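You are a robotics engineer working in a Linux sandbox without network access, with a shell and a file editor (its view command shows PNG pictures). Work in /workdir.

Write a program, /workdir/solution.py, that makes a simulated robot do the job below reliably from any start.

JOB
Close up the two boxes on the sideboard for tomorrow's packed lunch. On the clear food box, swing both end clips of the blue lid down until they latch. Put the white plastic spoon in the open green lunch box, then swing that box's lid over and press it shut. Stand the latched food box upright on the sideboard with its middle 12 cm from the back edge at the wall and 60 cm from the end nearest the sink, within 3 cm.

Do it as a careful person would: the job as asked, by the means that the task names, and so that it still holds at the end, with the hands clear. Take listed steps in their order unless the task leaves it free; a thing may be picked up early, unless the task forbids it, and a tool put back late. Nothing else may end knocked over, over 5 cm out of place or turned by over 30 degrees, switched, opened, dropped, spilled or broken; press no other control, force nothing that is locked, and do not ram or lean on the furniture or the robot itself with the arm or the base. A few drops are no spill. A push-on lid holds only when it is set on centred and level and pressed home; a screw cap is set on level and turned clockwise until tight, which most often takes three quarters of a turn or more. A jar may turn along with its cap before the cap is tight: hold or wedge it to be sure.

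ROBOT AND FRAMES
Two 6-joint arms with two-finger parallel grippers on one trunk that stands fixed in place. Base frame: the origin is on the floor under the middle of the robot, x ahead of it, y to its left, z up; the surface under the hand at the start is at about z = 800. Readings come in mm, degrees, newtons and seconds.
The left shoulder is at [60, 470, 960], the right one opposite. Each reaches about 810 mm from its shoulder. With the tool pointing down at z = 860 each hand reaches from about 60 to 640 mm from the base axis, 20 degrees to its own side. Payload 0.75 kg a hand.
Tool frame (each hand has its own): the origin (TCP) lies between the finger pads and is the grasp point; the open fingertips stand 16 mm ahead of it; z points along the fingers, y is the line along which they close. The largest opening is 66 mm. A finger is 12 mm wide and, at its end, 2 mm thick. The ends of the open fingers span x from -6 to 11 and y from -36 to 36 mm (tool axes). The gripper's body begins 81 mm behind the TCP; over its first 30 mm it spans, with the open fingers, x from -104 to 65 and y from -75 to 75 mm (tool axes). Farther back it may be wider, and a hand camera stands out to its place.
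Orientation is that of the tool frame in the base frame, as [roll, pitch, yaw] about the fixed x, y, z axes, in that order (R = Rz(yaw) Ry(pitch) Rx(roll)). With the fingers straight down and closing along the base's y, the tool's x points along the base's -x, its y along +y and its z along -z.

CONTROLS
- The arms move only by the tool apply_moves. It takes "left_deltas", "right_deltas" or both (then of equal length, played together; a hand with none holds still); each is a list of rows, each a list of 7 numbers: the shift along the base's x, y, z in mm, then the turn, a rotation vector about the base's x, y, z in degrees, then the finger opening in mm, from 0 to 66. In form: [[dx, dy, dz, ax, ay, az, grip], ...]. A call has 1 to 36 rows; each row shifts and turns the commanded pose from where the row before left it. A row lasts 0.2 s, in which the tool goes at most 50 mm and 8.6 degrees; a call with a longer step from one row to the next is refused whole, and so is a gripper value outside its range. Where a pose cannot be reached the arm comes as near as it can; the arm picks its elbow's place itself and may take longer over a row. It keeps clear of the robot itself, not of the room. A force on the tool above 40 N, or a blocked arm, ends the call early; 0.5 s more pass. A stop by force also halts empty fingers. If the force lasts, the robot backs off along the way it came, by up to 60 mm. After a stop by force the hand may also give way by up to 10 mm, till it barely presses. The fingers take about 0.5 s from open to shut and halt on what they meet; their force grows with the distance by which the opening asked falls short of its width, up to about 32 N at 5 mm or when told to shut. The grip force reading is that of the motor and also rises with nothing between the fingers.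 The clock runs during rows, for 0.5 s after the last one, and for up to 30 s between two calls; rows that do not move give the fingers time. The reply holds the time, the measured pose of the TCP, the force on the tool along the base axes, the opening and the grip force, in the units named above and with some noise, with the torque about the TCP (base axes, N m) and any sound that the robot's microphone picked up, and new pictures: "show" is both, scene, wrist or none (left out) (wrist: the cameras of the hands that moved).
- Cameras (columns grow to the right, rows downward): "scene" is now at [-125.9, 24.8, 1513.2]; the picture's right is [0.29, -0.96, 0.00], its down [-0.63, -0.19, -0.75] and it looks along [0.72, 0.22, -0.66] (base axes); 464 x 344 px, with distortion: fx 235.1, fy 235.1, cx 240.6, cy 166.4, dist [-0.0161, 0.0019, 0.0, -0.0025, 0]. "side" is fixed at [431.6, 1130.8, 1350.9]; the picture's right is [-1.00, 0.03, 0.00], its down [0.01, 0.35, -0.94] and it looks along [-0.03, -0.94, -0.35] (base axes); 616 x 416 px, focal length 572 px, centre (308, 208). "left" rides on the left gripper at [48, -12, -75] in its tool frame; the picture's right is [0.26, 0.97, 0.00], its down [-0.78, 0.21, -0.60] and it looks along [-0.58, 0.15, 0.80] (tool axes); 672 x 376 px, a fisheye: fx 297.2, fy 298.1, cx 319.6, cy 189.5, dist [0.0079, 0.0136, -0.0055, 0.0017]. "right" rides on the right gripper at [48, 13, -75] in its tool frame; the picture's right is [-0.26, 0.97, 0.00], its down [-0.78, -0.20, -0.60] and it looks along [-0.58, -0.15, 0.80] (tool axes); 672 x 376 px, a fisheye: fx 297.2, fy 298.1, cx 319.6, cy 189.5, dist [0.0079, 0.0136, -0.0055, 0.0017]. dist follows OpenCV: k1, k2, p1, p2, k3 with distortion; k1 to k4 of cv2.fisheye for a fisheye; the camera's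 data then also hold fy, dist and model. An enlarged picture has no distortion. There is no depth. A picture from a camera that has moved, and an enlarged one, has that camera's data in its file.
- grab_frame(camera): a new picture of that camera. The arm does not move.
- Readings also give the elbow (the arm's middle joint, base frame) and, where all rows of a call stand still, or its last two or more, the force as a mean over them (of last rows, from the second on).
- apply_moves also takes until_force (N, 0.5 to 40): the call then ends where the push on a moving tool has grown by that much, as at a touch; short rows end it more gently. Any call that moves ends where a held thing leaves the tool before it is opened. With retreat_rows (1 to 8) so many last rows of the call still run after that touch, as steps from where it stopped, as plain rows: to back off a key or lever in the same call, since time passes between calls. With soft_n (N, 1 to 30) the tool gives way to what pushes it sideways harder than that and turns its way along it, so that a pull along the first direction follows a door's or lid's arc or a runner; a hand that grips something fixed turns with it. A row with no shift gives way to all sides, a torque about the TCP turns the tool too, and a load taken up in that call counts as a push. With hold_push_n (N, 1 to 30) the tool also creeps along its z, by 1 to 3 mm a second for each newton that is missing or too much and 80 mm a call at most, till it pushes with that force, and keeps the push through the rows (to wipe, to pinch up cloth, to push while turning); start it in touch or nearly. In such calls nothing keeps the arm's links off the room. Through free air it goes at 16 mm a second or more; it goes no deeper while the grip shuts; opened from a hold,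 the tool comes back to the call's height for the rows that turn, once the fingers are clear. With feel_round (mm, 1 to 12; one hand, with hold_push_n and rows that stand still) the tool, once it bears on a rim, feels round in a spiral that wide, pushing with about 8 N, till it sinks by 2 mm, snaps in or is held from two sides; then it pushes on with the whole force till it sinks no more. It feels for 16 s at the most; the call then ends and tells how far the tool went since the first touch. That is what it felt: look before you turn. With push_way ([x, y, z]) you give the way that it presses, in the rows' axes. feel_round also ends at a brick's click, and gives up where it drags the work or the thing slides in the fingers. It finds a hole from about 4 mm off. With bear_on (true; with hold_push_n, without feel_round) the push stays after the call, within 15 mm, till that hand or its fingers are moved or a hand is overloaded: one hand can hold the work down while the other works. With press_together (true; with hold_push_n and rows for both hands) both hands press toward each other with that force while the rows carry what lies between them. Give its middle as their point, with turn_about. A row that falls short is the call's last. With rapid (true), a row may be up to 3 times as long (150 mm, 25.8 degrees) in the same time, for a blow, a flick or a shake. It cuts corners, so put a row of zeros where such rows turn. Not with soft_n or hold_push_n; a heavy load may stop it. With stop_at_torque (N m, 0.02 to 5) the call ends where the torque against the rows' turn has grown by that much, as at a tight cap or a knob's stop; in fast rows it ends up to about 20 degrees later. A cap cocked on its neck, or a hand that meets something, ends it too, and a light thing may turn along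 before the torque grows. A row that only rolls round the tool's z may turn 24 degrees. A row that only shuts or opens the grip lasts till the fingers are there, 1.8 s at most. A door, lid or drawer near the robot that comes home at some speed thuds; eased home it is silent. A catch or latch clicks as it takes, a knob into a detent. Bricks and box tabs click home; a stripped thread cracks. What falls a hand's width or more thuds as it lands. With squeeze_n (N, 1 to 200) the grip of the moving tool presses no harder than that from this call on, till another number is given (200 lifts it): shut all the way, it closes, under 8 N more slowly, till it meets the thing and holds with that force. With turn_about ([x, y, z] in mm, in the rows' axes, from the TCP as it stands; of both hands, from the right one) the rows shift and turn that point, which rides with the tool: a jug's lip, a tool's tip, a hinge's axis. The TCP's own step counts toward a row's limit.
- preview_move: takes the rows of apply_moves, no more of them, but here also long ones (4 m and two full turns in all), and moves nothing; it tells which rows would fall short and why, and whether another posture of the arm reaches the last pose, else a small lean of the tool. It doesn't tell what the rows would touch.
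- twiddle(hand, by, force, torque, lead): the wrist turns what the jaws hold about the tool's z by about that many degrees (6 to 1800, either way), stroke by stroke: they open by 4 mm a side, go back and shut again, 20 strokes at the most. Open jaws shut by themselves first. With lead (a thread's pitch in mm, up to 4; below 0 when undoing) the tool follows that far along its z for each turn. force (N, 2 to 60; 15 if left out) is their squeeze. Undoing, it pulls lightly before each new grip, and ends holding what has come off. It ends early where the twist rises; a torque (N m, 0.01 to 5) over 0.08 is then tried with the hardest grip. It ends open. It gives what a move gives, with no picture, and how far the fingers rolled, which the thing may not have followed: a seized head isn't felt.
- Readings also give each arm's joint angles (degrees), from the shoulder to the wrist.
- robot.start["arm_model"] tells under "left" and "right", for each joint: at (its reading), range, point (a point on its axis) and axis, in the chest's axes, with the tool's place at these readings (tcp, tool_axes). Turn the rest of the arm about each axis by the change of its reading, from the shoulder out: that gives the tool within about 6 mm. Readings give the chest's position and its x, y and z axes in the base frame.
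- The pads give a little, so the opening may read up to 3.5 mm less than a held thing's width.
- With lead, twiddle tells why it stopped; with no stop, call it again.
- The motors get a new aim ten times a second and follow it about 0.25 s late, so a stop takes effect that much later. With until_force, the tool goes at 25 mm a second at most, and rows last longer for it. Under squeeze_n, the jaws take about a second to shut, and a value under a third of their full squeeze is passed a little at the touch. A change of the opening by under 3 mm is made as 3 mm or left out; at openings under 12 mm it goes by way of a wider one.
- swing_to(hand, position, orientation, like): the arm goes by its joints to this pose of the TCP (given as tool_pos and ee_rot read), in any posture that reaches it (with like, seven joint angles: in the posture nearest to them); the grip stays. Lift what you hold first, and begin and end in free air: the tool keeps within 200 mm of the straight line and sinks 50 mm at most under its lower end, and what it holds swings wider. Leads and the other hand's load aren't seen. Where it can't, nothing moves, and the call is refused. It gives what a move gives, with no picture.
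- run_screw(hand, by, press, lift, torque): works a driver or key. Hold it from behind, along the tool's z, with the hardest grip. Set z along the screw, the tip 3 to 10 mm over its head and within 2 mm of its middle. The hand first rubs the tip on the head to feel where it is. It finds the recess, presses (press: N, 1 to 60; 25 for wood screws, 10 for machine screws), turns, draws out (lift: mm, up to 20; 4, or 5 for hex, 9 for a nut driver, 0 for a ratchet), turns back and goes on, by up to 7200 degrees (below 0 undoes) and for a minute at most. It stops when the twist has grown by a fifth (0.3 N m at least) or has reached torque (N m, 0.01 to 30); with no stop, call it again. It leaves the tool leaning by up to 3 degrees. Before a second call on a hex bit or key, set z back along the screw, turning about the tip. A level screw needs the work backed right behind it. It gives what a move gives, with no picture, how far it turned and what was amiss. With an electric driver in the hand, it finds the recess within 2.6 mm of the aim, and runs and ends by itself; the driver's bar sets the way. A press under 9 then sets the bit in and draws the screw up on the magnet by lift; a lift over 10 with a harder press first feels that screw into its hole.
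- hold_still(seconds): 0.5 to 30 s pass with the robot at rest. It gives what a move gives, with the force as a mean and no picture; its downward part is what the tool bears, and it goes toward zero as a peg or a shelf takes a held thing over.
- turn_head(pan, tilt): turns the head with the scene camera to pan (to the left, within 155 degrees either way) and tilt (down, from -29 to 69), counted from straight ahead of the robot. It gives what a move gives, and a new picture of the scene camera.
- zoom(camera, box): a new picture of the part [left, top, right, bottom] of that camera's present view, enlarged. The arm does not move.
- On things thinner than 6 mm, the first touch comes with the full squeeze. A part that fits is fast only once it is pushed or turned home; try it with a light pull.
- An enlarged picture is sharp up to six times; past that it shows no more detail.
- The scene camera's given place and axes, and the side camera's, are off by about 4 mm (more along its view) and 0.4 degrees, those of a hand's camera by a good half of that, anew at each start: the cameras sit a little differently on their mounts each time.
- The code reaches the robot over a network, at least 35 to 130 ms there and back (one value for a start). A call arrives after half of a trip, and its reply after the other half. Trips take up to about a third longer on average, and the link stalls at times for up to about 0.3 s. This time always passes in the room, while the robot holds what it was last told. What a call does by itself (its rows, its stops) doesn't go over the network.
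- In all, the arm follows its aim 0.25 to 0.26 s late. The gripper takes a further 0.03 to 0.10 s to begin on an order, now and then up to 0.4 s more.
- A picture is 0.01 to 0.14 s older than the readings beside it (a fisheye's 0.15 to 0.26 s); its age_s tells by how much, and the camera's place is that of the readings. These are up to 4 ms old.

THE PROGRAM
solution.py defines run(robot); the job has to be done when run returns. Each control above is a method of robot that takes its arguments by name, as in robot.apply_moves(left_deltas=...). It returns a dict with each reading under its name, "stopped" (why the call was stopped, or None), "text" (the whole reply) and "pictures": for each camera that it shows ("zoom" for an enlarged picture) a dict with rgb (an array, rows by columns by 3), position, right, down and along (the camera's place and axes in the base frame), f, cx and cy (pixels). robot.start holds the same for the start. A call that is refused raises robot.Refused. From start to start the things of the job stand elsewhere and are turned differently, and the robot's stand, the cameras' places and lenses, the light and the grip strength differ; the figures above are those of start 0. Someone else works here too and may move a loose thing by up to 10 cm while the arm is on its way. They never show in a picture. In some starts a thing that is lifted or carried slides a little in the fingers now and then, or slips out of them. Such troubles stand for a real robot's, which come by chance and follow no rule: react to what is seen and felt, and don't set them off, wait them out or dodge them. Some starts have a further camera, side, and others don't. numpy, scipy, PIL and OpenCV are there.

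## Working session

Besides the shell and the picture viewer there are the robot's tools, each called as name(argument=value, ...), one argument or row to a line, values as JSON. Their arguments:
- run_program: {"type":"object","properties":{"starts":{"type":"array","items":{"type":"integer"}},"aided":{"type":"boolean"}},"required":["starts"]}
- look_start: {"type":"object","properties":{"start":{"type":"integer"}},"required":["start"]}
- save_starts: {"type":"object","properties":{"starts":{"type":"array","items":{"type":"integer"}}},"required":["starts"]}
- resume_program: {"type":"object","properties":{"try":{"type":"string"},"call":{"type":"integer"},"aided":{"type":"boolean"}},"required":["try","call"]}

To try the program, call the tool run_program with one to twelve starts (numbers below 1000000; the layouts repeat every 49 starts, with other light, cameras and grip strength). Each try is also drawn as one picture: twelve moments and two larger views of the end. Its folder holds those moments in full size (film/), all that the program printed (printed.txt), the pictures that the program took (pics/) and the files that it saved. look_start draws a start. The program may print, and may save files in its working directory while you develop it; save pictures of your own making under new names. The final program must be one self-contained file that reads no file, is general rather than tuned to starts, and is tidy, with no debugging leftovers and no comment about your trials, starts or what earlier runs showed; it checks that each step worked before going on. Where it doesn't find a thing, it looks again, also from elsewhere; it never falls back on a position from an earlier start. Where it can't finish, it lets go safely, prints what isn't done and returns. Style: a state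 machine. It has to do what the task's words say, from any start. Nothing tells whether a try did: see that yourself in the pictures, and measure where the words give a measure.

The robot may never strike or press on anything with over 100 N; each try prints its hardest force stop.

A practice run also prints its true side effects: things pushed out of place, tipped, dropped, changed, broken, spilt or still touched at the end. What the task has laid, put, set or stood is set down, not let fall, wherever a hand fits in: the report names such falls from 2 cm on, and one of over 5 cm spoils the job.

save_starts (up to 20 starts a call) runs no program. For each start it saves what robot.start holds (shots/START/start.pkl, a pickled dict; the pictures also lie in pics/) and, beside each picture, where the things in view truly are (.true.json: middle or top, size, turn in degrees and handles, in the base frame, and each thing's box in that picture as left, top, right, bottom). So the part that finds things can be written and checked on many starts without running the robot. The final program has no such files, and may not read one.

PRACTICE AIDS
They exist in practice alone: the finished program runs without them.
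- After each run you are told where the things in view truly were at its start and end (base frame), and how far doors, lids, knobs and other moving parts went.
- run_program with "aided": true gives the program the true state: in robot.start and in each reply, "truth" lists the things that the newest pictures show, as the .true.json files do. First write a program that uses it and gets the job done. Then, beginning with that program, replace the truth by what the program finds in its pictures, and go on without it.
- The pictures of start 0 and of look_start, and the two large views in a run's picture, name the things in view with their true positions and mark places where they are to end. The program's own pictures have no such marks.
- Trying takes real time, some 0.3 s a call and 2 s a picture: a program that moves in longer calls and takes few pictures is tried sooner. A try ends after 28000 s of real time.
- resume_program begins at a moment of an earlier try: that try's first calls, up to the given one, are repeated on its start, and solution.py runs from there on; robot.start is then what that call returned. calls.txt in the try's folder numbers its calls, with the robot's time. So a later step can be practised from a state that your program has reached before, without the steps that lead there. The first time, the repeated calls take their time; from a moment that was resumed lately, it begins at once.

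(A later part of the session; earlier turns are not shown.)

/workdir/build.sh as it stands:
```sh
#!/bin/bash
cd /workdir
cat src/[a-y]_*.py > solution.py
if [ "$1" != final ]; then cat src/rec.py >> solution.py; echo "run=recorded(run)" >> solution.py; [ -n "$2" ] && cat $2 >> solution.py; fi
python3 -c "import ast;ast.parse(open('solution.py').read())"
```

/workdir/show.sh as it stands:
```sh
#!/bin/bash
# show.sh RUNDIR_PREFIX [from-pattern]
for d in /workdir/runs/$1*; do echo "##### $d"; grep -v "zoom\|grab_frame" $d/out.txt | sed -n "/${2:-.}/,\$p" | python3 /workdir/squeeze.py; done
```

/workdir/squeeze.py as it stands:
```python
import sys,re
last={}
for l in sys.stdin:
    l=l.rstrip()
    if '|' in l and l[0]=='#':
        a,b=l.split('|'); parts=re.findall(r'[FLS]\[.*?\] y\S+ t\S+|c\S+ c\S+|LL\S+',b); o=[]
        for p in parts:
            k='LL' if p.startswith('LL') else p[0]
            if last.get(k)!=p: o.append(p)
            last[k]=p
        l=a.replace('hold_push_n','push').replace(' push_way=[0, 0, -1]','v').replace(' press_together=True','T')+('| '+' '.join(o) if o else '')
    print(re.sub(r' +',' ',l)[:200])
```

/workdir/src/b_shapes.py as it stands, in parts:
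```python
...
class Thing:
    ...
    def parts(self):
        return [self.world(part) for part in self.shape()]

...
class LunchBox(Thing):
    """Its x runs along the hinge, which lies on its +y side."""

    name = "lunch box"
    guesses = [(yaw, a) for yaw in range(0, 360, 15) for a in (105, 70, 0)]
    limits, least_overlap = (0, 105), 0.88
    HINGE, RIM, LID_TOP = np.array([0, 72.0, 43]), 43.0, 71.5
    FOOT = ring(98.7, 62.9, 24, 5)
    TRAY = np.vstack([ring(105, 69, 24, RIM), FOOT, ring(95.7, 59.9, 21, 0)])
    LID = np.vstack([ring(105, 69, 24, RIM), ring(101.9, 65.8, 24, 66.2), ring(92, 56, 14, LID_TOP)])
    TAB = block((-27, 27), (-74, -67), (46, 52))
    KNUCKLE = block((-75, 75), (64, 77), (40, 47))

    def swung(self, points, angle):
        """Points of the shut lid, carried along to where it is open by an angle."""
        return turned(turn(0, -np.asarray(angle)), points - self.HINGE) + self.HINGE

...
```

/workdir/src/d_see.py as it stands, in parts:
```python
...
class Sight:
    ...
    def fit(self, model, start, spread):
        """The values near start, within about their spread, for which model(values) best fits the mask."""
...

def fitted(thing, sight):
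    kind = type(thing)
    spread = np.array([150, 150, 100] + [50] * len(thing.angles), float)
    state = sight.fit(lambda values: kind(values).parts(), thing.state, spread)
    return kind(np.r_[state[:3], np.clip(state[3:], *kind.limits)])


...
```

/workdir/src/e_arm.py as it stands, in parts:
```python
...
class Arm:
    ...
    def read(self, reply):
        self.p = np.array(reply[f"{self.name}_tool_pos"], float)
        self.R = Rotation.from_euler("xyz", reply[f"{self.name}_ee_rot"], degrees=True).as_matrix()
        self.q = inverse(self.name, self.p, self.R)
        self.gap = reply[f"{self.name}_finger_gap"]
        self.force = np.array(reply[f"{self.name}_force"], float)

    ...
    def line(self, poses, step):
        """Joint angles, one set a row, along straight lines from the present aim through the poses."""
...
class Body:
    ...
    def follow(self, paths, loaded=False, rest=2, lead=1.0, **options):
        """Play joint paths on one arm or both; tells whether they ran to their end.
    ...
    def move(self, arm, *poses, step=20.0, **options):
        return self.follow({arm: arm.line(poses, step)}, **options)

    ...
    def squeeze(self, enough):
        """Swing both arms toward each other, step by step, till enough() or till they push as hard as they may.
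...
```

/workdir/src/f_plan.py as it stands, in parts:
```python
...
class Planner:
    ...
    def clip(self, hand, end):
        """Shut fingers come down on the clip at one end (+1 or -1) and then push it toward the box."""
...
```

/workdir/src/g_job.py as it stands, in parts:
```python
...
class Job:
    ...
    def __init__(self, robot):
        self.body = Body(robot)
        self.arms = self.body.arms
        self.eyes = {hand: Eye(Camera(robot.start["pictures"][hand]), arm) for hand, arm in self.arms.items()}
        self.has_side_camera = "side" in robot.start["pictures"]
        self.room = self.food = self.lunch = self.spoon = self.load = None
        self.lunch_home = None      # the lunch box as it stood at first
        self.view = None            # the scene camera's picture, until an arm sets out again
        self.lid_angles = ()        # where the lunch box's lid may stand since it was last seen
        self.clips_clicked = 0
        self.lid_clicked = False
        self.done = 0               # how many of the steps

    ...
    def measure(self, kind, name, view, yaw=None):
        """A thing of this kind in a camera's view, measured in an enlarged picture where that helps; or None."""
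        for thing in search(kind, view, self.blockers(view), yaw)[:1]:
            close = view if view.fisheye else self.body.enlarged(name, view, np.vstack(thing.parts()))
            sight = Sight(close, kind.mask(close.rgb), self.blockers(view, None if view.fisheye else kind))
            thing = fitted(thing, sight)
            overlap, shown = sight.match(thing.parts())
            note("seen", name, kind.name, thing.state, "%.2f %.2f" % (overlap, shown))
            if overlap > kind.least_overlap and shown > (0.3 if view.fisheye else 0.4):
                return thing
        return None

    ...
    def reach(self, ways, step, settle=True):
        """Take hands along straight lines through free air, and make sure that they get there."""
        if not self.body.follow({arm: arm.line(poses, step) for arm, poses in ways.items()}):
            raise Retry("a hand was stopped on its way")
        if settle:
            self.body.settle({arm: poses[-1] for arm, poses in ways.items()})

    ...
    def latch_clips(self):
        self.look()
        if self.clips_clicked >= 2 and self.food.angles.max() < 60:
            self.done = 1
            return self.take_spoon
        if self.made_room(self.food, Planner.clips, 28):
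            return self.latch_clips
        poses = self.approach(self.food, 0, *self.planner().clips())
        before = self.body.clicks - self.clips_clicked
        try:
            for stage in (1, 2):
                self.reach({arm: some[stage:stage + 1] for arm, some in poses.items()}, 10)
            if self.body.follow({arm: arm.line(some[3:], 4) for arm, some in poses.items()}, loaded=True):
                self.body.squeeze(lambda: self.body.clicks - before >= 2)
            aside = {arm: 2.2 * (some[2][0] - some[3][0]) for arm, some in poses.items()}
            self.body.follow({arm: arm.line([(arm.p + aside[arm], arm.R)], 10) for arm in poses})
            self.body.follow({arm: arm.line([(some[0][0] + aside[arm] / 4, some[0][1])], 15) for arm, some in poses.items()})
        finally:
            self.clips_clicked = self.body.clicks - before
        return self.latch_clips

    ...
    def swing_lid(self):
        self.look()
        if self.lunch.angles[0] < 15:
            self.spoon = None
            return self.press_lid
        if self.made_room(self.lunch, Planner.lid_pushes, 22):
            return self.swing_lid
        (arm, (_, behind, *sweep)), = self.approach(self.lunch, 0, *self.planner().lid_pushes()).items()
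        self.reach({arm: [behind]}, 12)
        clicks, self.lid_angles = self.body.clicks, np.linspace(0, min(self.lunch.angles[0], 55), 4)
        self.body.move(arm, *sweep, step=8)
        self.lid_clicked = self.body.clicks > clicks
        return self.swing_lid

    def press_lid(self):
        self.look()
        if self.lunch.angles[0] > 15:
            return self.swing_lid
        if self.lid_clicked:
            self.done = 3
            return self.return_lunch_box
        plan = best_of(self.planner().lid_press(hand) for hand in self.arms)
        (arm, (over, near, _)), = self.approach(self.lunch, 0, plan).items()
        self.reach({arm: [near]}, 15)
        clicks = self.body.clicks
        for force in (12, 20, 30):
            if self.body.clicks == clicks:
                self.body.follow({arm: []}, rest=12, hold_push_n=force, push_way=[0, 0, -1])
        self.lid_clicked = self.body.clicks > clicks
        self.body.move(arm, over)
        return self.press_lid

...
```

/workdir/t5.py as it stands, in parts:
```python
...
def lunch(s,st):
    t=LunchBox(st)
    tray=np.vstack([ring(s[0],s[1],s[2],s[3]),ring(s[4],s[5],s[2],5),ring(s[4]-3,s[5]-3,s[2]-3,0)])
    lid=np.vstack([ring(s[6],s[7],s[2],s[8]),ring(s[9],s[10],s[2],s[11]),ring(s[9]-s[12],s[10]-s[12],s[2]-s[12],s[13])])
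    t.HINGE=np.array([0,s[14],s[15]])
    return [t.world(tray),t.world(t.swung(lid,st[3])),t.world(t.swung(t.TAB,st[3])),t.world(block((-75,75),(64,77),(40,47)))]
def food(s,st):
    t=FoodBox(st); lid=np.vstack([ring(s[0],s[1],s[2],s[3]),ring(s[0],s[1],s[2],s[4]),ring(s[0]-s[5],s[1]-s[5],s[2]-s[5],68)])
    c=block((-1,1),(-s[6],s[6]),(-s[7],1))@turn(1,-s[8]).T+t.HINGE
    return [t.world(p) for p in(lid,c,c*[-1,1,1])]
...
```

```bash
cd /workdir && ./show.sh 019_start98 "== swing_lid" 2>/dev/null | head -70; ./show.sh 019_start99 "== swing_lid" 2>/dev/null | head -60
```

```text
##### /workdir/runs/019_start98
== swing_lid
#52 t92 l18 [256,476,1055] F[11,0,5] g66 | F[434,-68,830] y91 t0 L[555,191,822] y-87 t0 S[555,190,810] y112 t0 c0.0 c0.0 LL105.0
seen scene food box [440.6 -65.1 90.8 1.2 3.5] 0.99 1.00
seen scene lunch box [563. 194.9 273.5 105. ] 0.99 1.00
make room lunch box [-120. 40. 0.]
#56 t105 l18 [562,235,906] F[-17,11,0] g50 
align left lunch box [ 7.1 0.2 4.8 -0.7 -1.8 1.4] 0.98 0.41 [-31. 42. 67. 20. 54. -49.]
#58 t106 l3 [559,232,910] F[0,1,-7] g50 
align left lunch box [ 7.2 0.4 4.7 -0.6 -1.7 1.5] 0.98 0.40 [-31. 42. 65. 18. 56. -45.]
#60 t109 l9 [589,238,828] F[-18,9,3] g50 
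#61 t111 l5 [591,237,824] F[-20,11,2] g50 
#62 t113 l7 [595,236,821] F[-9,3,13] g50 push=7v | L[558,190,822] y-87 t0 S[557,189,810] y111 t0
#63 t118 l21 [479,272,822] F[16,-9,11] g50 push=7v | L[450,221,821] y-80 t0 S[450,219,810] y119 t0
#64 t120 l10 [436,272,903] F[0,2,-11] g50 | L[442,224,822] y-78 t0 S[442,223,810] y121 t0
== swing_lid
#65 t124 l16 [259,477,1044] F[12,-1,6] g50 
seen scene food box [440.6 -65.1 90.8 0.8 3.4] 0.99 1.00
seen scene lunch box [449.7 228.5 282.1 105. ] 0.99 1.00
make room lunch box [0. 0. 0.]
#69 t131 l20 [600,363,975] F[-29,-2,-5] g0 
align left lunch box [ 8.4 2.9 -1.8 1.6 1.1 3.2] 0.94 0.40 [ 3. 55. 39. -43. 92. 95.]
#71 t132 l5 [592,359,985] F[6,-1,4] g0 
align left lunch box [ 7.4 3.1 -2.9 1.5 1.5 2.8] 0.99 0.30 [ 6. 54. 44. -55. 93. 103.]
#73 t134 l6 [592,330,951] F[7,1,6] g0 
#74 t141 l31 [464,324,1021] F[-2,-2,-10] g0 | LL2.5
== swing_lid
#75 t146 l22 [256,476,1053] F[12,1,6] g0 
seen scene food box [440.6 -65.1 90.8 1.7 3.3] 0.99 1.00
seen scene lunch box [449.6 228.5 281.9 9.9] 0.99 1.00
== press_lid
#79 t151 l13 [368,243,941] F[-10,9,-2] g0 
align left lunch box [ 8. 4.8 6.4 -1.8 -1.2 1.6] 0.96 0.60 [-37. 12. 103. 2. 51. -6.]
#81 t153 l6 [403,213,952] F[-12,11,-4] g0 
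align left lunch box [ 8.7 5.5 7.4 -2. -1. 1.9] 0.98 0.46 [-38. 19. 90. 2. 57. -5.]
#83 t155 l6 [401,212,896] F[2,0,10] g0 | L[443,224,822] y-78 t0 S[443,222,810] y121 t0 LL2.1
#84 t156 l5 [401,211,895] F[-14,9,9] g0 | LL1.6
#85 t158 l4 [401,211,892] F[-14,7,11] g0 | L[444,224,822] y-78 t0 S[444,222,810] y121 t0 LL-0.0
 ! heard: click
#86 t161 l12 [405,209,892] F[-7,3,17] g0 push=12v | L[447,222,821] y-78 t0 S[447,220,810] y121 t0
#87 t164 l12 [409,206,892] F[-4,2,26] g0 push=20v | L[452,218,821] y-78 t0 S[451,217,810] y121 t0
#88 t167 l12 [413,203,891] F[-6,4,39] g0 push=30v | L[456,215,821] y-78 t0 S[456,213,810] y121 t0
#89 t168 l6 [389,222,912] F[-1,1,-10] g0 | L[440,228,822] y-79 t0 S[440,227,810] y119 t0
== press_lid
#90 t172 l17 [259,470,1044] F[12,-1,6] g0 
seen scene food box [440.6 -65.1 90.8 0. 3.6] 0.99 1.00
seen scene lunch box [447.2 232.2 280.5 6.8] 0.99 1.00
#94 t177 l13 [365,249,941] F[-10,9,-1] g0 
align left lunch box [ 8.8 4. 7.3 -2. -0.7 2. ] 0.97 0.63 [-37. 11. 104. 2. 51. -6.]
#96 t179 l6 [400,218,950] F[-12,11,-4] g0 
align left lunch box [ 9.4 4.5 8.3 -2.2 -0.6 2.1] 0.98 0.48 [-38. 18. 92. 3. 56. -5.]
#98 t181 l6 [398,218,892] F[3,-2,8] g0 
#99 t184 l12 [400,216,892] F[4,-1,18] g0 push=12v | L[442,227,822] y-79 t0 S[442,225,810] y119 t0
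#100 t187 l12 [403,214,892] F[3,-2,25] g0 push=20v | L[445,224,821] y-79 t0 S[444,223,810] y120 t0
#101 t190 l12 [406,212,891] F[2,0,38] g0 push=30v | L[448,221,821] y-79 t0 S[448,220,810] y120 t0
#102 t192 l6 [389,224,923] F[-2,0,-10] g0 | L[438,227,822] y-81 t0 S[438,225,810] y118 t0
== press_lid
#103 t196 l16 [257,473,1039] F[12,-1,6] g0 
seen scene food box [440.6 -65.1 90.8 1.2 3.5] 0.99 1.00
seen scene lunch box [445.4 231. 279.4 6.7] 0.99 1.00
#107 t200 l16 [406,223,953] F[-13,11,-3] g0 
align left lunch box [14.9 7.5 7.8 -2. 0.8 1.1] 0.98 0.48 [-36. 25. 81. 0. 72. -4.]
#109 t202 l5 [391,214,950] F[13,-10,0] g0 
align left lunch box [13.7 7.1 9.7 -2.6 1.2 1.2] 0.99 0.48 [-39. 17. 94. 4. 55. -8.]
#111 t204 l7 [392,216,892] F[3,-1,7] g0 
#112 t206 l4 [392,214,892] F[-12,10,4] g0 | L[438,225,822] y-80 t0 S[438,223,810] y119 t0
#113 t207 l4 [392,213,892] F[-14,11,6] g0 | L[439,225,822] y-80 t0 S[439,223,810] y119 t0
#114 t209 l4 [393,213,892] F[1,-2,13] g0 | L[440,224,822] y-80 t0
#115 t210 l4 [393,213,892] F[-4,0,13] g0 
#116 t213 l12 [394,212,892] F[-1,-2,17] g0 push=12v | S[440,223,810] y119 t0
##### /workdir/runs/019_start99
== swing_lid
#63 t110 l20 [254,483,1056] F[11,-2,5] g66 | F[519,-137,830] y91 t0 L[609,147,822] y-102 t0 S[617,149,810] y77 t0 c0.0 c0.0 LL105.0
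seen scene food box [ 527.6 -145.9 91.9 0. 13. ] 0.97 1.00
seen scene lunch box [615.5 145.2 259.5 105. ] 0.96 1.00
make room lunch box [-120. -80. 0.]
#67 t120 l22 [584,194,909] F[-18,12,-1] g50 
align left lunch box [ 5.4 -0.7 0.6 0.3 0. 0.7] 0.99 0.42 [-30. 46. 60. 11. 49. -23.]
#69 t122 l5 [579,192,922] F[-24,13,-5] g50 
align left lunch box [ 5.7 -0.3 0.3 0.3 -0.1 0.8] 0.99 0.36 [-29. 52. 45. 4. 68. -17.]
#71 t124 l9 [595,189,828] F[-22,11,2] g50 
#72 t126 l4 [599,188,827] F[-22,12,1] g50 
#73 t128 l7 [603,186,821] F[1,-2,11] g50 push=7v | L[611,146,822] y-102 t0 S[619,148,810] y77 t0
#74 t134 l26 [490,114,821] F[16,-6,12] g50 push=7v | L[497,73,822] y-102 t0 S[506,75,810] y77 t0
#75 t136 l10 [455,115,901] F[-1,1,-10] g50 | L[484,71,822] y-102 t0 S[492,74,810] y77 t0
== swing_lid
#76 t141 l21 [261,477,1057] F[12,0,4] g50 
seen scene food box [ 527.9 -146.2 92.3 0. 19.9] 0.97 0.88
seen scene lunch box [488.2 67.9 258.9 105. ] 0.96 1.00
make room lunch box [0. 0. 0.]
#80 t151 r32 [631,-88,917] F[-24,-11,1] g0 
align right lunch box [ 3.1 -0.6 -8.9 -4.8 -2.3 1.6] 0.90 0.36 [ 25. 62. 40. 48. 46. -66.]
#82 t153 r7 [642,-70,976] F[18,8,-4] g0 
align right lunch box [ 3.5 -0.6 -13.2 -5.9 -3. 0.5] 0.91 0.40 [ 25. 60. 43. 71. 41. -79.]
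#84 t155 r6 [647,-37,965] F[-26,-13,2] g0 
#85 t157 r7 [650,-36,957] F[-29,-12,1] g0 
#86 t165 r34 [492,-29,1025] F[13,11,-4] g0 | L[484,72,822] y-103 t0 LL2.5
== swing_lid
#87 t170 r22 [259,-480,1072] F[11,0,5] g0 
seen scene food box [ 528. -146. 92.2 0. 27.3] 0.96 0.88
seen scene lunch box [487.1 68.4 258.4 13.9] 0.98 1.00
== press_lid
#91 t176 l20 [413,112,938] F[-7,10,1] g0 
align left lunch box [ 5.2 0.5 13.2 -1.9 2.6 0.4] 0.96 0.59 [-46. 27. 86. 2. 41. -4.]
#93 t178 l6 [441,72,944] F[-14,17,-4] g0 
align left lunch box [ 7.4 1.3 13.5 -2.1 2.4 1.2] 0.97 0.47 [-48. 42. 58. 5. 65. -5.]
#95 t180 l6 [439,72,892] F[3,-3,11] g0 | L[486,71,822] y-102 t0 S[494,73,810] y77 t0 LL0.1
 ! heard: click
#96 t181 l5 [440,72,891] F[-14,13,10] g0 | L[486,70,822] y-102 t0 LL-0.0
#97 t183 l5 [442,70,891] F[-12,10,13] g0 | L[488,69,822] y-102 t0 S[496,71,810] y77 t0
#98 t185 l6 [442,71,891] F[8,-11,22] g0 
#99 t187 l6 [442,71,891] F[3,-7,23] g0 
#100 t190 l12 [442,71,891] F[1,-4,17] g0 push=12v 
#101 t193 l12 [442,71,891] F[3,-7,26] g0 push=20v 
#102 t196 l12 [444,70,891] F[6,-10,37] g0 push=30v | L[490,68,821] y-102 t0 S[498,70,810] y77 t0
#103 t197 l5 [433,82,903] F[-4,3,-8] g0 | L[483,76,822] y-104 t0 S[491,78,810] y76 t0
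== press_lid
#104 t202 l22 [260,477,1042] F[12,1,6] g0 
seen scene food box [ 527.9 -145.8 92.1 0. 24.1] 0.96 0.91
seen scene lunch box [486.1 72.1 257.4 10.7] 0.99 1.00
#108 t209 l22 [446,82,948] F[-11,13,-1] g0 
align left lunch box [ 9. -0.1 11.7 -1.1 3.1 1.9] 0.98 0.45 [-46. 34. 72. 2. 47. -4.]
#110 t210 l5 [436,78,947] F[-14,14,-3] g0 
align left lunch box [ 9.3 -0. 13. -1.2 3.2 1.7] 0.98 0.46 [-48. 39. 62. 4. 62. -4.]
#112 t213 l7 [437,78,891] F[0,-3,12] g0 | L[484,75,822] y-103 t0 S[493,77,810] y76 t0
#113 t214 l5 [438,77,891] F[-14,14,7] g0 | L[485,74,822] y-103 t0
#114 t216 l5 [438,77,891] F[2,-6,18] g0 | S[494,76,810] y76 t0
#115 t218 l5 [438,77,891] F[5,-9,22] g0 | L[486,74,822] y-103 t0
#116 t219 l5 [438,77,891] F[0,-2,22] g0 
#117 t222 l12 [438,77,891] F[-2,0,17] g0 push=12v 
```

```bash
cd /workdir && ./show.sh 019_start107 "== latch" 2>/dev/null | head -32; ./show.sh 019_start112 "== latch" 2>/dev/null | head -40
```

```text
##### /workdir/runs/019_start107
== latch_clips
make room food box [0. 0. 0.]
#8 t16 l31 [504,47,948] F[-14,10,-1] g0 r31 [504,-186,907] F[-14,-6,3] g0 | F[500,-70,830] y90 t0 L[572,238,821] y86 t0 S[403,226,806] y133 t0 c100.0 c100.0 LL105.0
align left food box [ 6. 5.3 3.1 -1.6 1. 1.1] 0.99 0.73 [-36. 56. 36. -25. 72. -2.]
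align right food box [ 2.7 -5.5 1.5 -0.2 -0.5 -1.2] 0.98 0.41 [ 18. 41. 77. 53. 59. -99.]
#11 t18 l5 [497,42,911] F[6,-4,6] g0 r5 [500,-179,911] F[0,1,-6] g0 
align left food box [ 6.6 5.8 3.1 -1.6 1.1 1.4] 0.99 0.66 [-37. 56. 43. -24. 65. 2.]
align right food box [ 2.7 -5.4 1.8 -0.1 -0.6 -1.3] 0.98 0.46 [ 19. 41. 76. 52. 60. -98.]
#14 t20 l6 [496,35,885] F[3,-2,6] g0 r6 [501,-177,881] F[3,-1,5] g0 | c87.0 c100.0
#15 t21 l4 [498,36,882] F[-20,14,0] g0 r4 [502,-176,878] F[-14,-7,3] g0 | c77.6 c100.0
#16 t23 l6 [497,37,851] F[2,-2,6] g0 r6 [501,-175,848] F[2,0,5] g0 | c17.8 c30.9
#17 t24 l5 [500,29,848] F[-20,18,1] g0 r5 [504,-168,848] F[-15,-8,3] g0 | F[503,-69,831] y90 t0 c10.4 c10.2
#18 t26 l4 [500,28,848] F[-6,10,0] g0 r4 [504,-168,848] F[1,-5,0] g0 | F[502,-69,831] y90 t0 c9.8 c9.2
#19 t27 l4 [499,28,848] F[11,0,2] g0 r4 [504,-168,848] F[-6,-11,0] g0 | F[501,-69,830] y90 t0 c8.9 c7.9
#20 t29 l4 [498,28,847] F[-10,19,1] g0 r4 [503,-167,847] F[-5,-14,1] g0 | F[500,-69,830] y90 t0 c8.0 c6.7
#21 t30 l4 [496,26,847] F[17,3,5] g0 r4 [502,-166,847] F[-5,-17,2] g0 | F[499,-68,830] y91 t0 c7.4 c0.9
#22 t31 l4 [496,26,847] F[12,7,4] g0 r4 [500,-164,847] F[4,-14,2] g0 | F[498,-68,830] y90 t0 c-0.0 c0.9
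 ! heard: click
#23 t33 l4 [496,26,847] F[16,10,5] g0 r4 [500,-164,847] F[4,-20,2] g0 
#24 t34 l4 [496,25,847] F[25,7,6] g0 r4 [500,-164,847] F[12,-20,2] g0 | c-0.0 c0.8
#25 t36 l4 [496,25,847] F[16,15,5] g0 r4 [500,-164,847] F[2,-26,2] g0 
#26 t37 l4 [496,25,847] F[11,22,2] g0 r4 [500,-164,847] F[10,-27,2] g0 
#27 t38 l4 [496,25,846] F[19,17,3] g0 r4 [500,-164,847] F[16,-28,2] g0 | c-0.0 c0.7
#28 t40 l4 [495,25,846] F[6,30,3] g0 r4 [500,-164,847] F[12,-31,2] g0 
#29 t41 l4 [495,26,847] F[-12,9,-1] g0 r4 [500,-164,846] F[2,0,0] g0 
 ! heard: click
 ! stopped in row 4 (left hand): the arm was blocked (hand on something outside); the commanded pose is now the measured one
#30 t43 l5 [497,45,849] F[22,-18,-4] g0 r5 [502,-185,849] F[15,6,-8] g0 | c0.0 c0.0
#31 t45 l7 [501,45,916] F[-1,1,-8] g0 r7 [505,-184,915] F[4,2,-8] g0 
== latch_clips
#32 t53 l31 [257,473,1058] F[7,0,2] g0 r31 [264,-473,1052] F[-9,2,-5] g0 
##### /workdir/runs/019_start112
== latch_clips
make room food box [ 0. -40. 0.]
#8 t15 r25 [396,-171,919] F[-9,-10,1] g50 | F[450,-170,830] y90 t0 L[483,25,821] y2 t0 S[320,111,806] y-83 t0 c100.0 c100.0 LL105.0
align right food box [-3.7 9.7 -0.4 1.9 -0.2 0.4] 0.99 0.66 [ 52. 23. 98. -36. 43. 71.]
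#10 t17 r6 [448,-174,942] F[-14,-12,-4] g50 
align right food box [-2.6 9. -0. 1.5 -0.7 0.2] 0.99 0.51 [ 43. 30. 79. -16. 58. 46.]
#12 t19 r6 [457,-175,893] F[3,4,6] g50 
#13 t21 r7 [460,-174,881] F[2,3,11] g50 push=7v | F[452,-169,830] y91 t0
#14 t23 r8 [458,-204,881] F[10,14,13] g49 push=7v | F[452,-198,830] y91 t0
#15 t25 r7 [444,-214,924] F[0,-1,-10] g50 | F[449,-207,830] y91 t0
== latch_clips
#16 t31 r23 [269,-487,1049] F[-10,3,-7] g50 
seen scene food box [ 451.7 -201.9 90.9 100. 98.6] 0.99 1.00
seen scene lunch box [484.5 30.2 2.2 105. ] 0.98 1.00
make room food box [0. 0. 0.]
#20 t40 l34 [447,-82,903] F[-12,13,5] g0 r34 [450,-320,910] F[-13,1,2] g0 
align left food box [ 4.5 9.7 -0.7 0.5 0.8 0.1] 0.98 0.68 [-47. 56. 58. -64. 30. 79.]
align right food box [ 0.9 -0.1 -4.1 -1.3 -0.2 -0.7] 0.99 0.63 [ -3. 34. 97. 62. 72. -127.]
#23 t42 l5 [442,-94,913] F[-17,20,-1] g0 r5 [454,-319,915] F[-1,-2,-8] g0 
align left food box [ 4.7 9.4 -0.5 0.5 0.8 0.7] 0.98 0.60 [-50. 58. 45. -32. 40. 47.]
align right food box [ 1.4 0.3 -3. -1.1 -0.3 -1. ] 0.98 0.47 [ 1. 30. 95. 51. 68. -116.]
#26 t44 l6 [440,-96,877] F[-9,12,3] g0 r6 [450,-316,888] F[4,-1,6] g0 | c100.0 c70.2
#27 t46 l5 [444,-100,884] F[-7,8,4] g0 r5 [451,-314,883] F[-13,0,3] g0 | c84.8 c69.3
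#28 t47 l4 [444,-99,882] F[7,-7,-2] g0 
#29 t49 l6 [441,-98,852] F[3,-4,5] g0 r6 [453,-315,853] F[4,-1,6] g0 | c21.5 c22.6
#30 t50 l4 [442,-98,848] F[-16,18,4] g0 
#31 t52 l5 [444,-105,847] F[-17,21,2] g0 r5 [451,-308,850] F[2,-2,4] g0 | F[449,-206,830] y91 t0 c13.1 c13.2
#32 t54 l4 [444,-107,849] F[4,-1,2] g0 r4 [450,-308,850] F[-2,-5,-3] g0 | F[449,-207,831] y91 t1 c9.8 c9.9
#33 t55 l4 [443,-108,849] F[9,-2,2] g0 r4 [450,-308,850] F[-4,-9,-1] g0 | F[448,-207,831] y91 t1 c8.5 c8.8
#34 t56 l4 [440,-108,847] F[13,-4,3] g0 r4 [450,-308,850] F[-3,-13,-2] g0 | F[447,-207,830] y92 t0 c7.3 c7.8
#35 t58 l4 [439,-109,847] F[-3,16,2] g0 r4 [449,-305,849] F[0,-15,-1] g0 | F[446,-207,830] y92 t0 c-0.0 c7.1
 ! heard: click
#36 t59 l4 [435,-111,847] F[10,6,2] g0 r4 [449,-304,849] F[-3,-19,-1] g0 | F[443,-207,830] y93 t0 c-0.0 c-0.0
 ! heard: click
#37 t61 l7 [436,-87,837] F[17,-21,-7] g0 r7 [448,-328,848] F[13,3,-8] g0 | F[438,-205,830] y94 t0 c0.0 c0.0
#38 t63 l8 [446,-91,914] F[1,-3,-8] g0 r8 [455,-327,916] F[-1,1,-10] g0 
== latch_clips
#39 t71 l32 [261,468,1066] F[-8,0,-10] g0 r32 [265,-478,1050] F[-10,2,-6] g0 
seen scene food box [ 440.6 -200.2 93.8 0. 3.8] 0.99 1.00
```

```bash
cd /workdir && ./show.sh 019_start98 "== latch" 2>/dev/null | sed -n 1,62p | cut -c1-220; grep -h "L\[" runs/014_start98/out.txt | awk -F'|' '{print substr($1,1,12), $2}' | sed -n '1p;12,22p' | cut -c1-200
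```

```text
##### /workdir/runs/019_start98
== latch_clips
make room food box [0. 0. 0.]
#8 t16 l33 [456,52,904] F[-14,9,4] g0 r33 [454,-185,908] F[-14,-4,3] g0 | F[450,-70,830] y90 t0 L[555,191,821] y-87 t0 S[382,255,806] y-20 t0 c100.0 c100.0 LL105.0
align left food box [ 5.7 5.1 -2.9 1.6 0.4 1.4] 0.98 0.62 [-32. 46. 77. -73. 49. 105.]
align right food box [11.8 -1.8 6.6 3. 0.2 -1.6] 0.98 0.81 [ 16. 36. 93. 72. 59. -118.]
#11 t18 l6 [452,46,910] F[1,1,-9] g0 r6 [445,-182,906] F[-1,-2,-9] g0 
align left food box [ 7.2 4. -1.2 1.4 0.1 1.8] 0.98 0.50 [-35. 45. 71. -53. 49. 87.]
align right food box [ 9.2 -1.3 4.9 2.8 0.6 -1.2] 0.98 0.44 [ 22. 33. 90. 51. 54. -100.]
#14 t20 l5 [450,43,890] F[5,-1,5] g0 r5 [446,-179,880] F[4,1,6] g0 
#15 t22 l6 [449,43,882] F[-11,9,4] g0 r6 [446,-179,874] F[-14,-7,3] g0 | c84.6 c77.2
#16 t23 r4 [446,-178,875] F[-6,0,-4] g0 | c84.6 c77.1
#17 t25 l6 [449,42,851] F[4,-2,5] g0 r6 [449,-181,846] F[3,2,6] g0 | c30.8 c27.7
#18 t26 r4 [447,-179,843] F[5,0,4] g0 
#19 t28 l5 [450,35,849] F[-16,12,4] g0 r5 [447,-169,844] F[-13,-8,3] g0 | F[449,-67,832] y90 t1 c17.0 c12.0
#20 t29 l4 [449,34,848] F[-7,10,0] g0 r4 [446,-167,844] F[3,-1,-1] g0 | F[448,-67,832] y90 t1 c10.0 c10.2
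#21 t31 l4 [448,34,848] F[-8,13,0] g0 r4 [445,-167,844] F[-1,-6,-1] g0 | F[447,-68,832] y90 t1 c9.1 c9.5
#22 t32 l4 [447,34,848] F[-5,14,1] g0 r4 [445,-167,843] F[-5,-12,0] g0 | F[446,-68,832] y90 t1 c8.1 c8.7
#23 t33 l4 [447,32,848] F[-2,17,2] g0 r4 [443,-167,842] F[-4,-16,-1] g0 | F[445,-68,831] y90 t0 c7.1 c7.8
#24 t35 l4 [444,31,848] F[-4,20,3] g0 r4 [442,-166,842] F[2,-18,0] g0 | F[443,-69,831] y90 t1 c-0.0 c7.3
 ! heard: click
#25 t36 l4 [442,29,847] F[0,20,2] g0 r4 [441,-165,842] F[4,-20,1] g0 | F[441,-69,831] y91 t1 c-0.0 c-0.0
 ! heard: click
#26 t38 l8 [442,52,842] F[16,-12,-8] g0 r8 [439,-186,839] F[14,6,-7] g0 | F[434,-68,830] y91 t0 c0.0 c0.0
#27 t40 l7 [453,52,914] F[-2,1,-9] g0 r7 [449,-188,909] F[-2,0,-8] g0 
== latch_clips
#28 t47 l31 [259,474,1059] F[10,-1,4] g0 r31 [259,-476,1044] F[-10,0,-6] g0 
seen scene food box [440.6 -65.1 90.8 1.1 3.4] 0.99 1.00
seen scene lunch box [563. 194.8 273.5 105. ] 0.98 1.00
== take_spoon
seen scene spoon [389.3 260.1 340.2] 0.95 1.00
#33 t54 l17 [446,239,864] F[-15,10,2] g28 
align left spoon [ 9.4 3.5 1.9 0.5 -1.5 0.8] 0.97 0.40 [-31. 38. 80. -0. 64. -11.]
#35 t56 l6 [393,254,868] F[16,-9,-2] g28 
align left spoon [ 9.3 3.8 1.9 0.5 -1.6 1. ] 0.95 0.47 [-32. 29. 93. -1. 59. -11.]
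#37 t58 l5 [391,251,829] F[4,-1,5] g28 
#38 t59 l4 [391,252,825] F[-10,5,2] g28 
#39 t61 l5 [393,252,817] F[0,-2,16] g28 
#40 t62 l3 [394,253,816] F[-2,2,14] g8 
#41 t64 l7 [394,253,867] F[-1,2,-10] g8 | S[383,255,856] y-20 t1
== lay_spoon
#42 t72 l34 [569,155,915] F[-23,13,-3] g8 | S[574,139,909] y115 t21
align left lunch box [ 6.6 4.6 0.2 -0.5 -0. 2.6] 0.93 0.16 [ -27. 55. 42. -16. 69. -136.]
#44 t74 l7 [551,203,887] F[-27,15,-3] g8 | S[556,189,877] y113 t2
align left lunch box [ 8.2 4. 0.1 -0.6 -0.5 2.6] 0.97 0.22 [ -29. 59. 37. 0. 84. -140.]
#46 t76 l6 [548,203,850] F[6,-3,5] g8 | S[553,189,839] y113 t2
#47 t78 l6 [549,203,822] F[6,-3,5] g8 | S[554,189,811] y113 t2
#48 t79 l3 [549,203,821] F[-10,5,3] g20 | L[555,191,822] y-87 t0 S[555,189,810] y112 t0
#49 t82 l8 [550,203,878] F[-4,2,-9] g20 | S[555,190,810] y112 t0
#50 t87 l26 [508,215,945] F[23,-11,3] g66 
align left lunch box [10. 2.9 0.6 0.2 -2.3 2.2] 0.99 0.47 [-29. 41. 58. -2. 76. 3.]
seen left spoon [565.4 193.3 112.3] 0.94 1.00
== swing_lid
#52 t92 l18 [256,476,1055] F[11,0,5] g66 
seen scene food box [440.6 -65.1 90.8 1.2 3.5] 0.99 1.00
seen scene lunch box [563. 194.9 273.5 105. ] 0.99 1.00
make room lunch box [-120. 40. 0.]
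#56 t105 l18 [562,235,906] F[-17,11,0] g50 
align left lunch box [ 7.1 0.2 4.8 -0.7 -1.8 1.4] 0.98 0.41 [-31. 42. 67. 20. 54. -49.]
#58 t106 l3 [559,232,910] F[0,1,-7] g50 
align left lunch box [ 7.2 0.4 4.7 -0.6 -1.7 1.5] 0.98 0.40 [-31. 42. 65. 18. 56. -45.]
#60 t109 l9 [589,238,828] F[-18,9,3] g50 
#1 t4 l18 [2  F[450,-70,830] y90 t0 L[555,191,821] y-87 t0 S[382,255,806] y-20 t0 c100.0 c100.0 LL105.0
#22 t34 l11   F[467,-72,830] y89 t0 L[555,191,821] y-87 t0 S[382,255,806] y-20 t0 c0.0 c0.0 LL105.0
#23 t41 l32   F[467,-72,830] y89 t0 L[555,191,821] y-87 t0 S[382,255,806] y-20 t0 c0.0 c0.0 LL105.0
#28 t47 l17   F[467,-72,830] y89 t0 L[548,132,822] y-73 t0 S[382,255,806] y-20 t0 c0.0 c0.0 LL105.0
#30 t49 l6 [  F[467,-72,830] y89 t0 L[548,132,822] y-73 t0 S[382,255,806] y-20 t0 c0.0 c0.0 LL105.0
#32 t51 l5 [  F[467,-72,830] y89 t0 L[548,132,822] y-73 t0 S[382,255,806] y-20 t0 c0.0 c0.0 LL105.0
#33 t52 l4 [  F[467,-72,830] y89 t0 L[548,132,822] y-73 t0 S[382,255,806] y-20 t0 c0.0 c0.0 LL105.0
#34 t54 l5 [  F[467,-72,830] y89 t0 L[548,132,822] y-73 t0 S[382,255,806] y-20 t0 c0.0 c0.0 LL105.0
#35 t55 l3 [  F[467,-72,830] y89 t0 L[548,132,822] y-73 t0 S[383,257,806] y-20 t0 c0.0 c0.0 LL105.0
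#36 t57 l7 [  F[467,-72,830] y89 t0 L[548,132,822] y-73 t0 S[383,255,856] y-20 t1 c0.0 c0.0 LL105.0
#37 t65 l34   F[467,-72,830] y89 t0 L[548,132,822] y-73 t0 S[575,141,911] y115 t25 c0.0 c0.0 LL105.0
#39 t72 l26   F[467,-72,830] y89 t0 L[548,132,822] y-73 t0 S[383,255,863] y-20 t7 c0.0 c0.0 LL105.0
```

```bash
cd /workdir && python3 - <<'EOF'
import re
p='src/g_job.py'; s=open(p).read()
s=s.replace('''        self.clips_clicked = 0
        self.lid_clicked = False
''','''        self.clip_clicks = 0        # the clicks that the food box has made; any later one is the lunch box's
''')
s=s.replace('''        if self.clips_clicked >= 2 and self.food.angles.max() < 60:
            self.done = 1
''','''        if self.body.clicks >= 2 and self.food.angles.max() < 60:
            self.done, self.clip_clicks = 1, self.body.clicks
''')
s=s.replace('''        before = self.body.clicks - self.clips_clicked
        try:
            for stage in (1, 2):
                self.reach({arm: some[stage:stage + 1] for arm, some in poses.items()}, 10)
            if self.body.follow({arm: arm.line(some[3:], 4) for arm, some in poses.items()}, loaded=True):
                self.body.squeeze(lambda: self.body.clicks - before >= 2)
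            aside = {arm: 2.2 * (some[2][0] - some[3][0]) for arm, some in poses.items()}
            self.body.follow({arm: arm.line([(arm.p + aside[arm], arm.R)], 10) for arm in poses})
            self.body.follow({arm: arm.line([(some[0][0] + aside[arm] / 4, some[0][1])], 15) for arm, some in poses.items()})
        finally:
            self.clips_clicked = self.body.clicks - before
        return''','''        for stage in (1, 2):
            self.reach({arm: some[stage:stage + 1] for arm, some in poses.items()}, 10)
        if self.body.follow({arm: arm.line(some[3:], 4) for arm, some in poses.items()}, loaded=True):
            self.body.squeeze(lambda: self.body.clicks >= 2)
        aside = {arm: 2.2 * (some[2][0] - some[3][0]) for arm, some in poses.items()}
        self.body.follow({arm: arm.line([(arm.p + aside[arm], arm.R)], 10) for arm in poses})
        self.body.follow({arm: arm.line([(some[0][0] + aside[arm] / 4, some[0][1])], 15) for arm, some in poses.items()})
        return''')
s=s.replace('''        clicks, self.lid_angles = self.body.clicks, np.linspace(0, min(self.lunch.angles[0], 55), 4)
        self.body.move(arm, *sweep, step=8)
        self.lid_clicked = self.body.clicks > clicks
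''','''        self.lid_angles = np.linspace(0, min(self.lunch.angles[0], 55), 4)
        self.body.move(arm, *sweep, step=8)
''')
s=s.replace('''        if self.lid_clicked:
''','''        if self.body.clicks > self.clip_clicks:
''')
s=s.replace('''        self.reach({arm: [near]}, 15)
        clicks = self.body.clicks
        for force in (12, 20, 30):
            if self.body.clicks == clicks:
                self.body.follow({arm: []}, rest=12, hold_push_n=force, push_way=[0, 0, -1])
        self.lid_clicked = self.body.clicks > clicks
''','''        self.reach({arm: [near]}, 15, settle=False)
        for force in (12, 20, 30):
            if self.body.clicks == self.clip_clicks:
                self.body.follow({arm: []}, rest=12, hold_push_n=force, push_way=[0, 0, -1])
''')
s=s.replace('''            thing = fitted(thing, sight)
            overlap''','''            thing = fitted(thing, sight)
            if kind is LunchBox and thing.angles[0] < 35:
                thing = fitted(LunchBox([*thing.state[:3], LunchBox.LID_DOWN]), sight, free=3)
            overlap''')
open(p,'w').write(s)
p='src/d_see.py'; s=open(p).read()
s=s.replace('''def fitted(thing, sight):
    kind = type(thing)
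    spread = np.array([150, 150, 100] + [50] * len(thing.angles), float)
    state = sight.fit(lambda values: kind(values).parts(), thing.state, spread)
    return kind(np.r_[state[:3], np.clip(state[3:], *kind.limits)])
''','''def fitted(thing, sight, free=None):
    """A thing as it best fits a sight; with free, only so many of its state's first values may change."""
    kind, start = type(thing), thing.state[:free]
    kept, spread = thing.state[len(start):], np.array([150.0, 150, 100, 50, 50])[:len(start)]
    state = np.r_[sight.fit(lambda values: kind(np.r_[values, kept]).parts(), start, spread), kept]
    return kind(np.r_[state[:3], np.clip(state[3:], *kind.limits)])
''')
open(p,'w').write(s)
p='src/b_shapes.py'; s=open(p).read()
s=s.replace('''    HINGE, RIM, LID_TOP = np.array([0, 72.0, 43]), 43.0, 71.5
''','''    HINGE, RIM, LID_TOP = np.array([0, 72.0, 43]), 43.0, 71.5
    LID_DOWN = 1.0      # a lid that is well past the upright falls to this angle
''')
open(p,'w').write(s)
EOF
./build.sh
```

```text
(no output)
```

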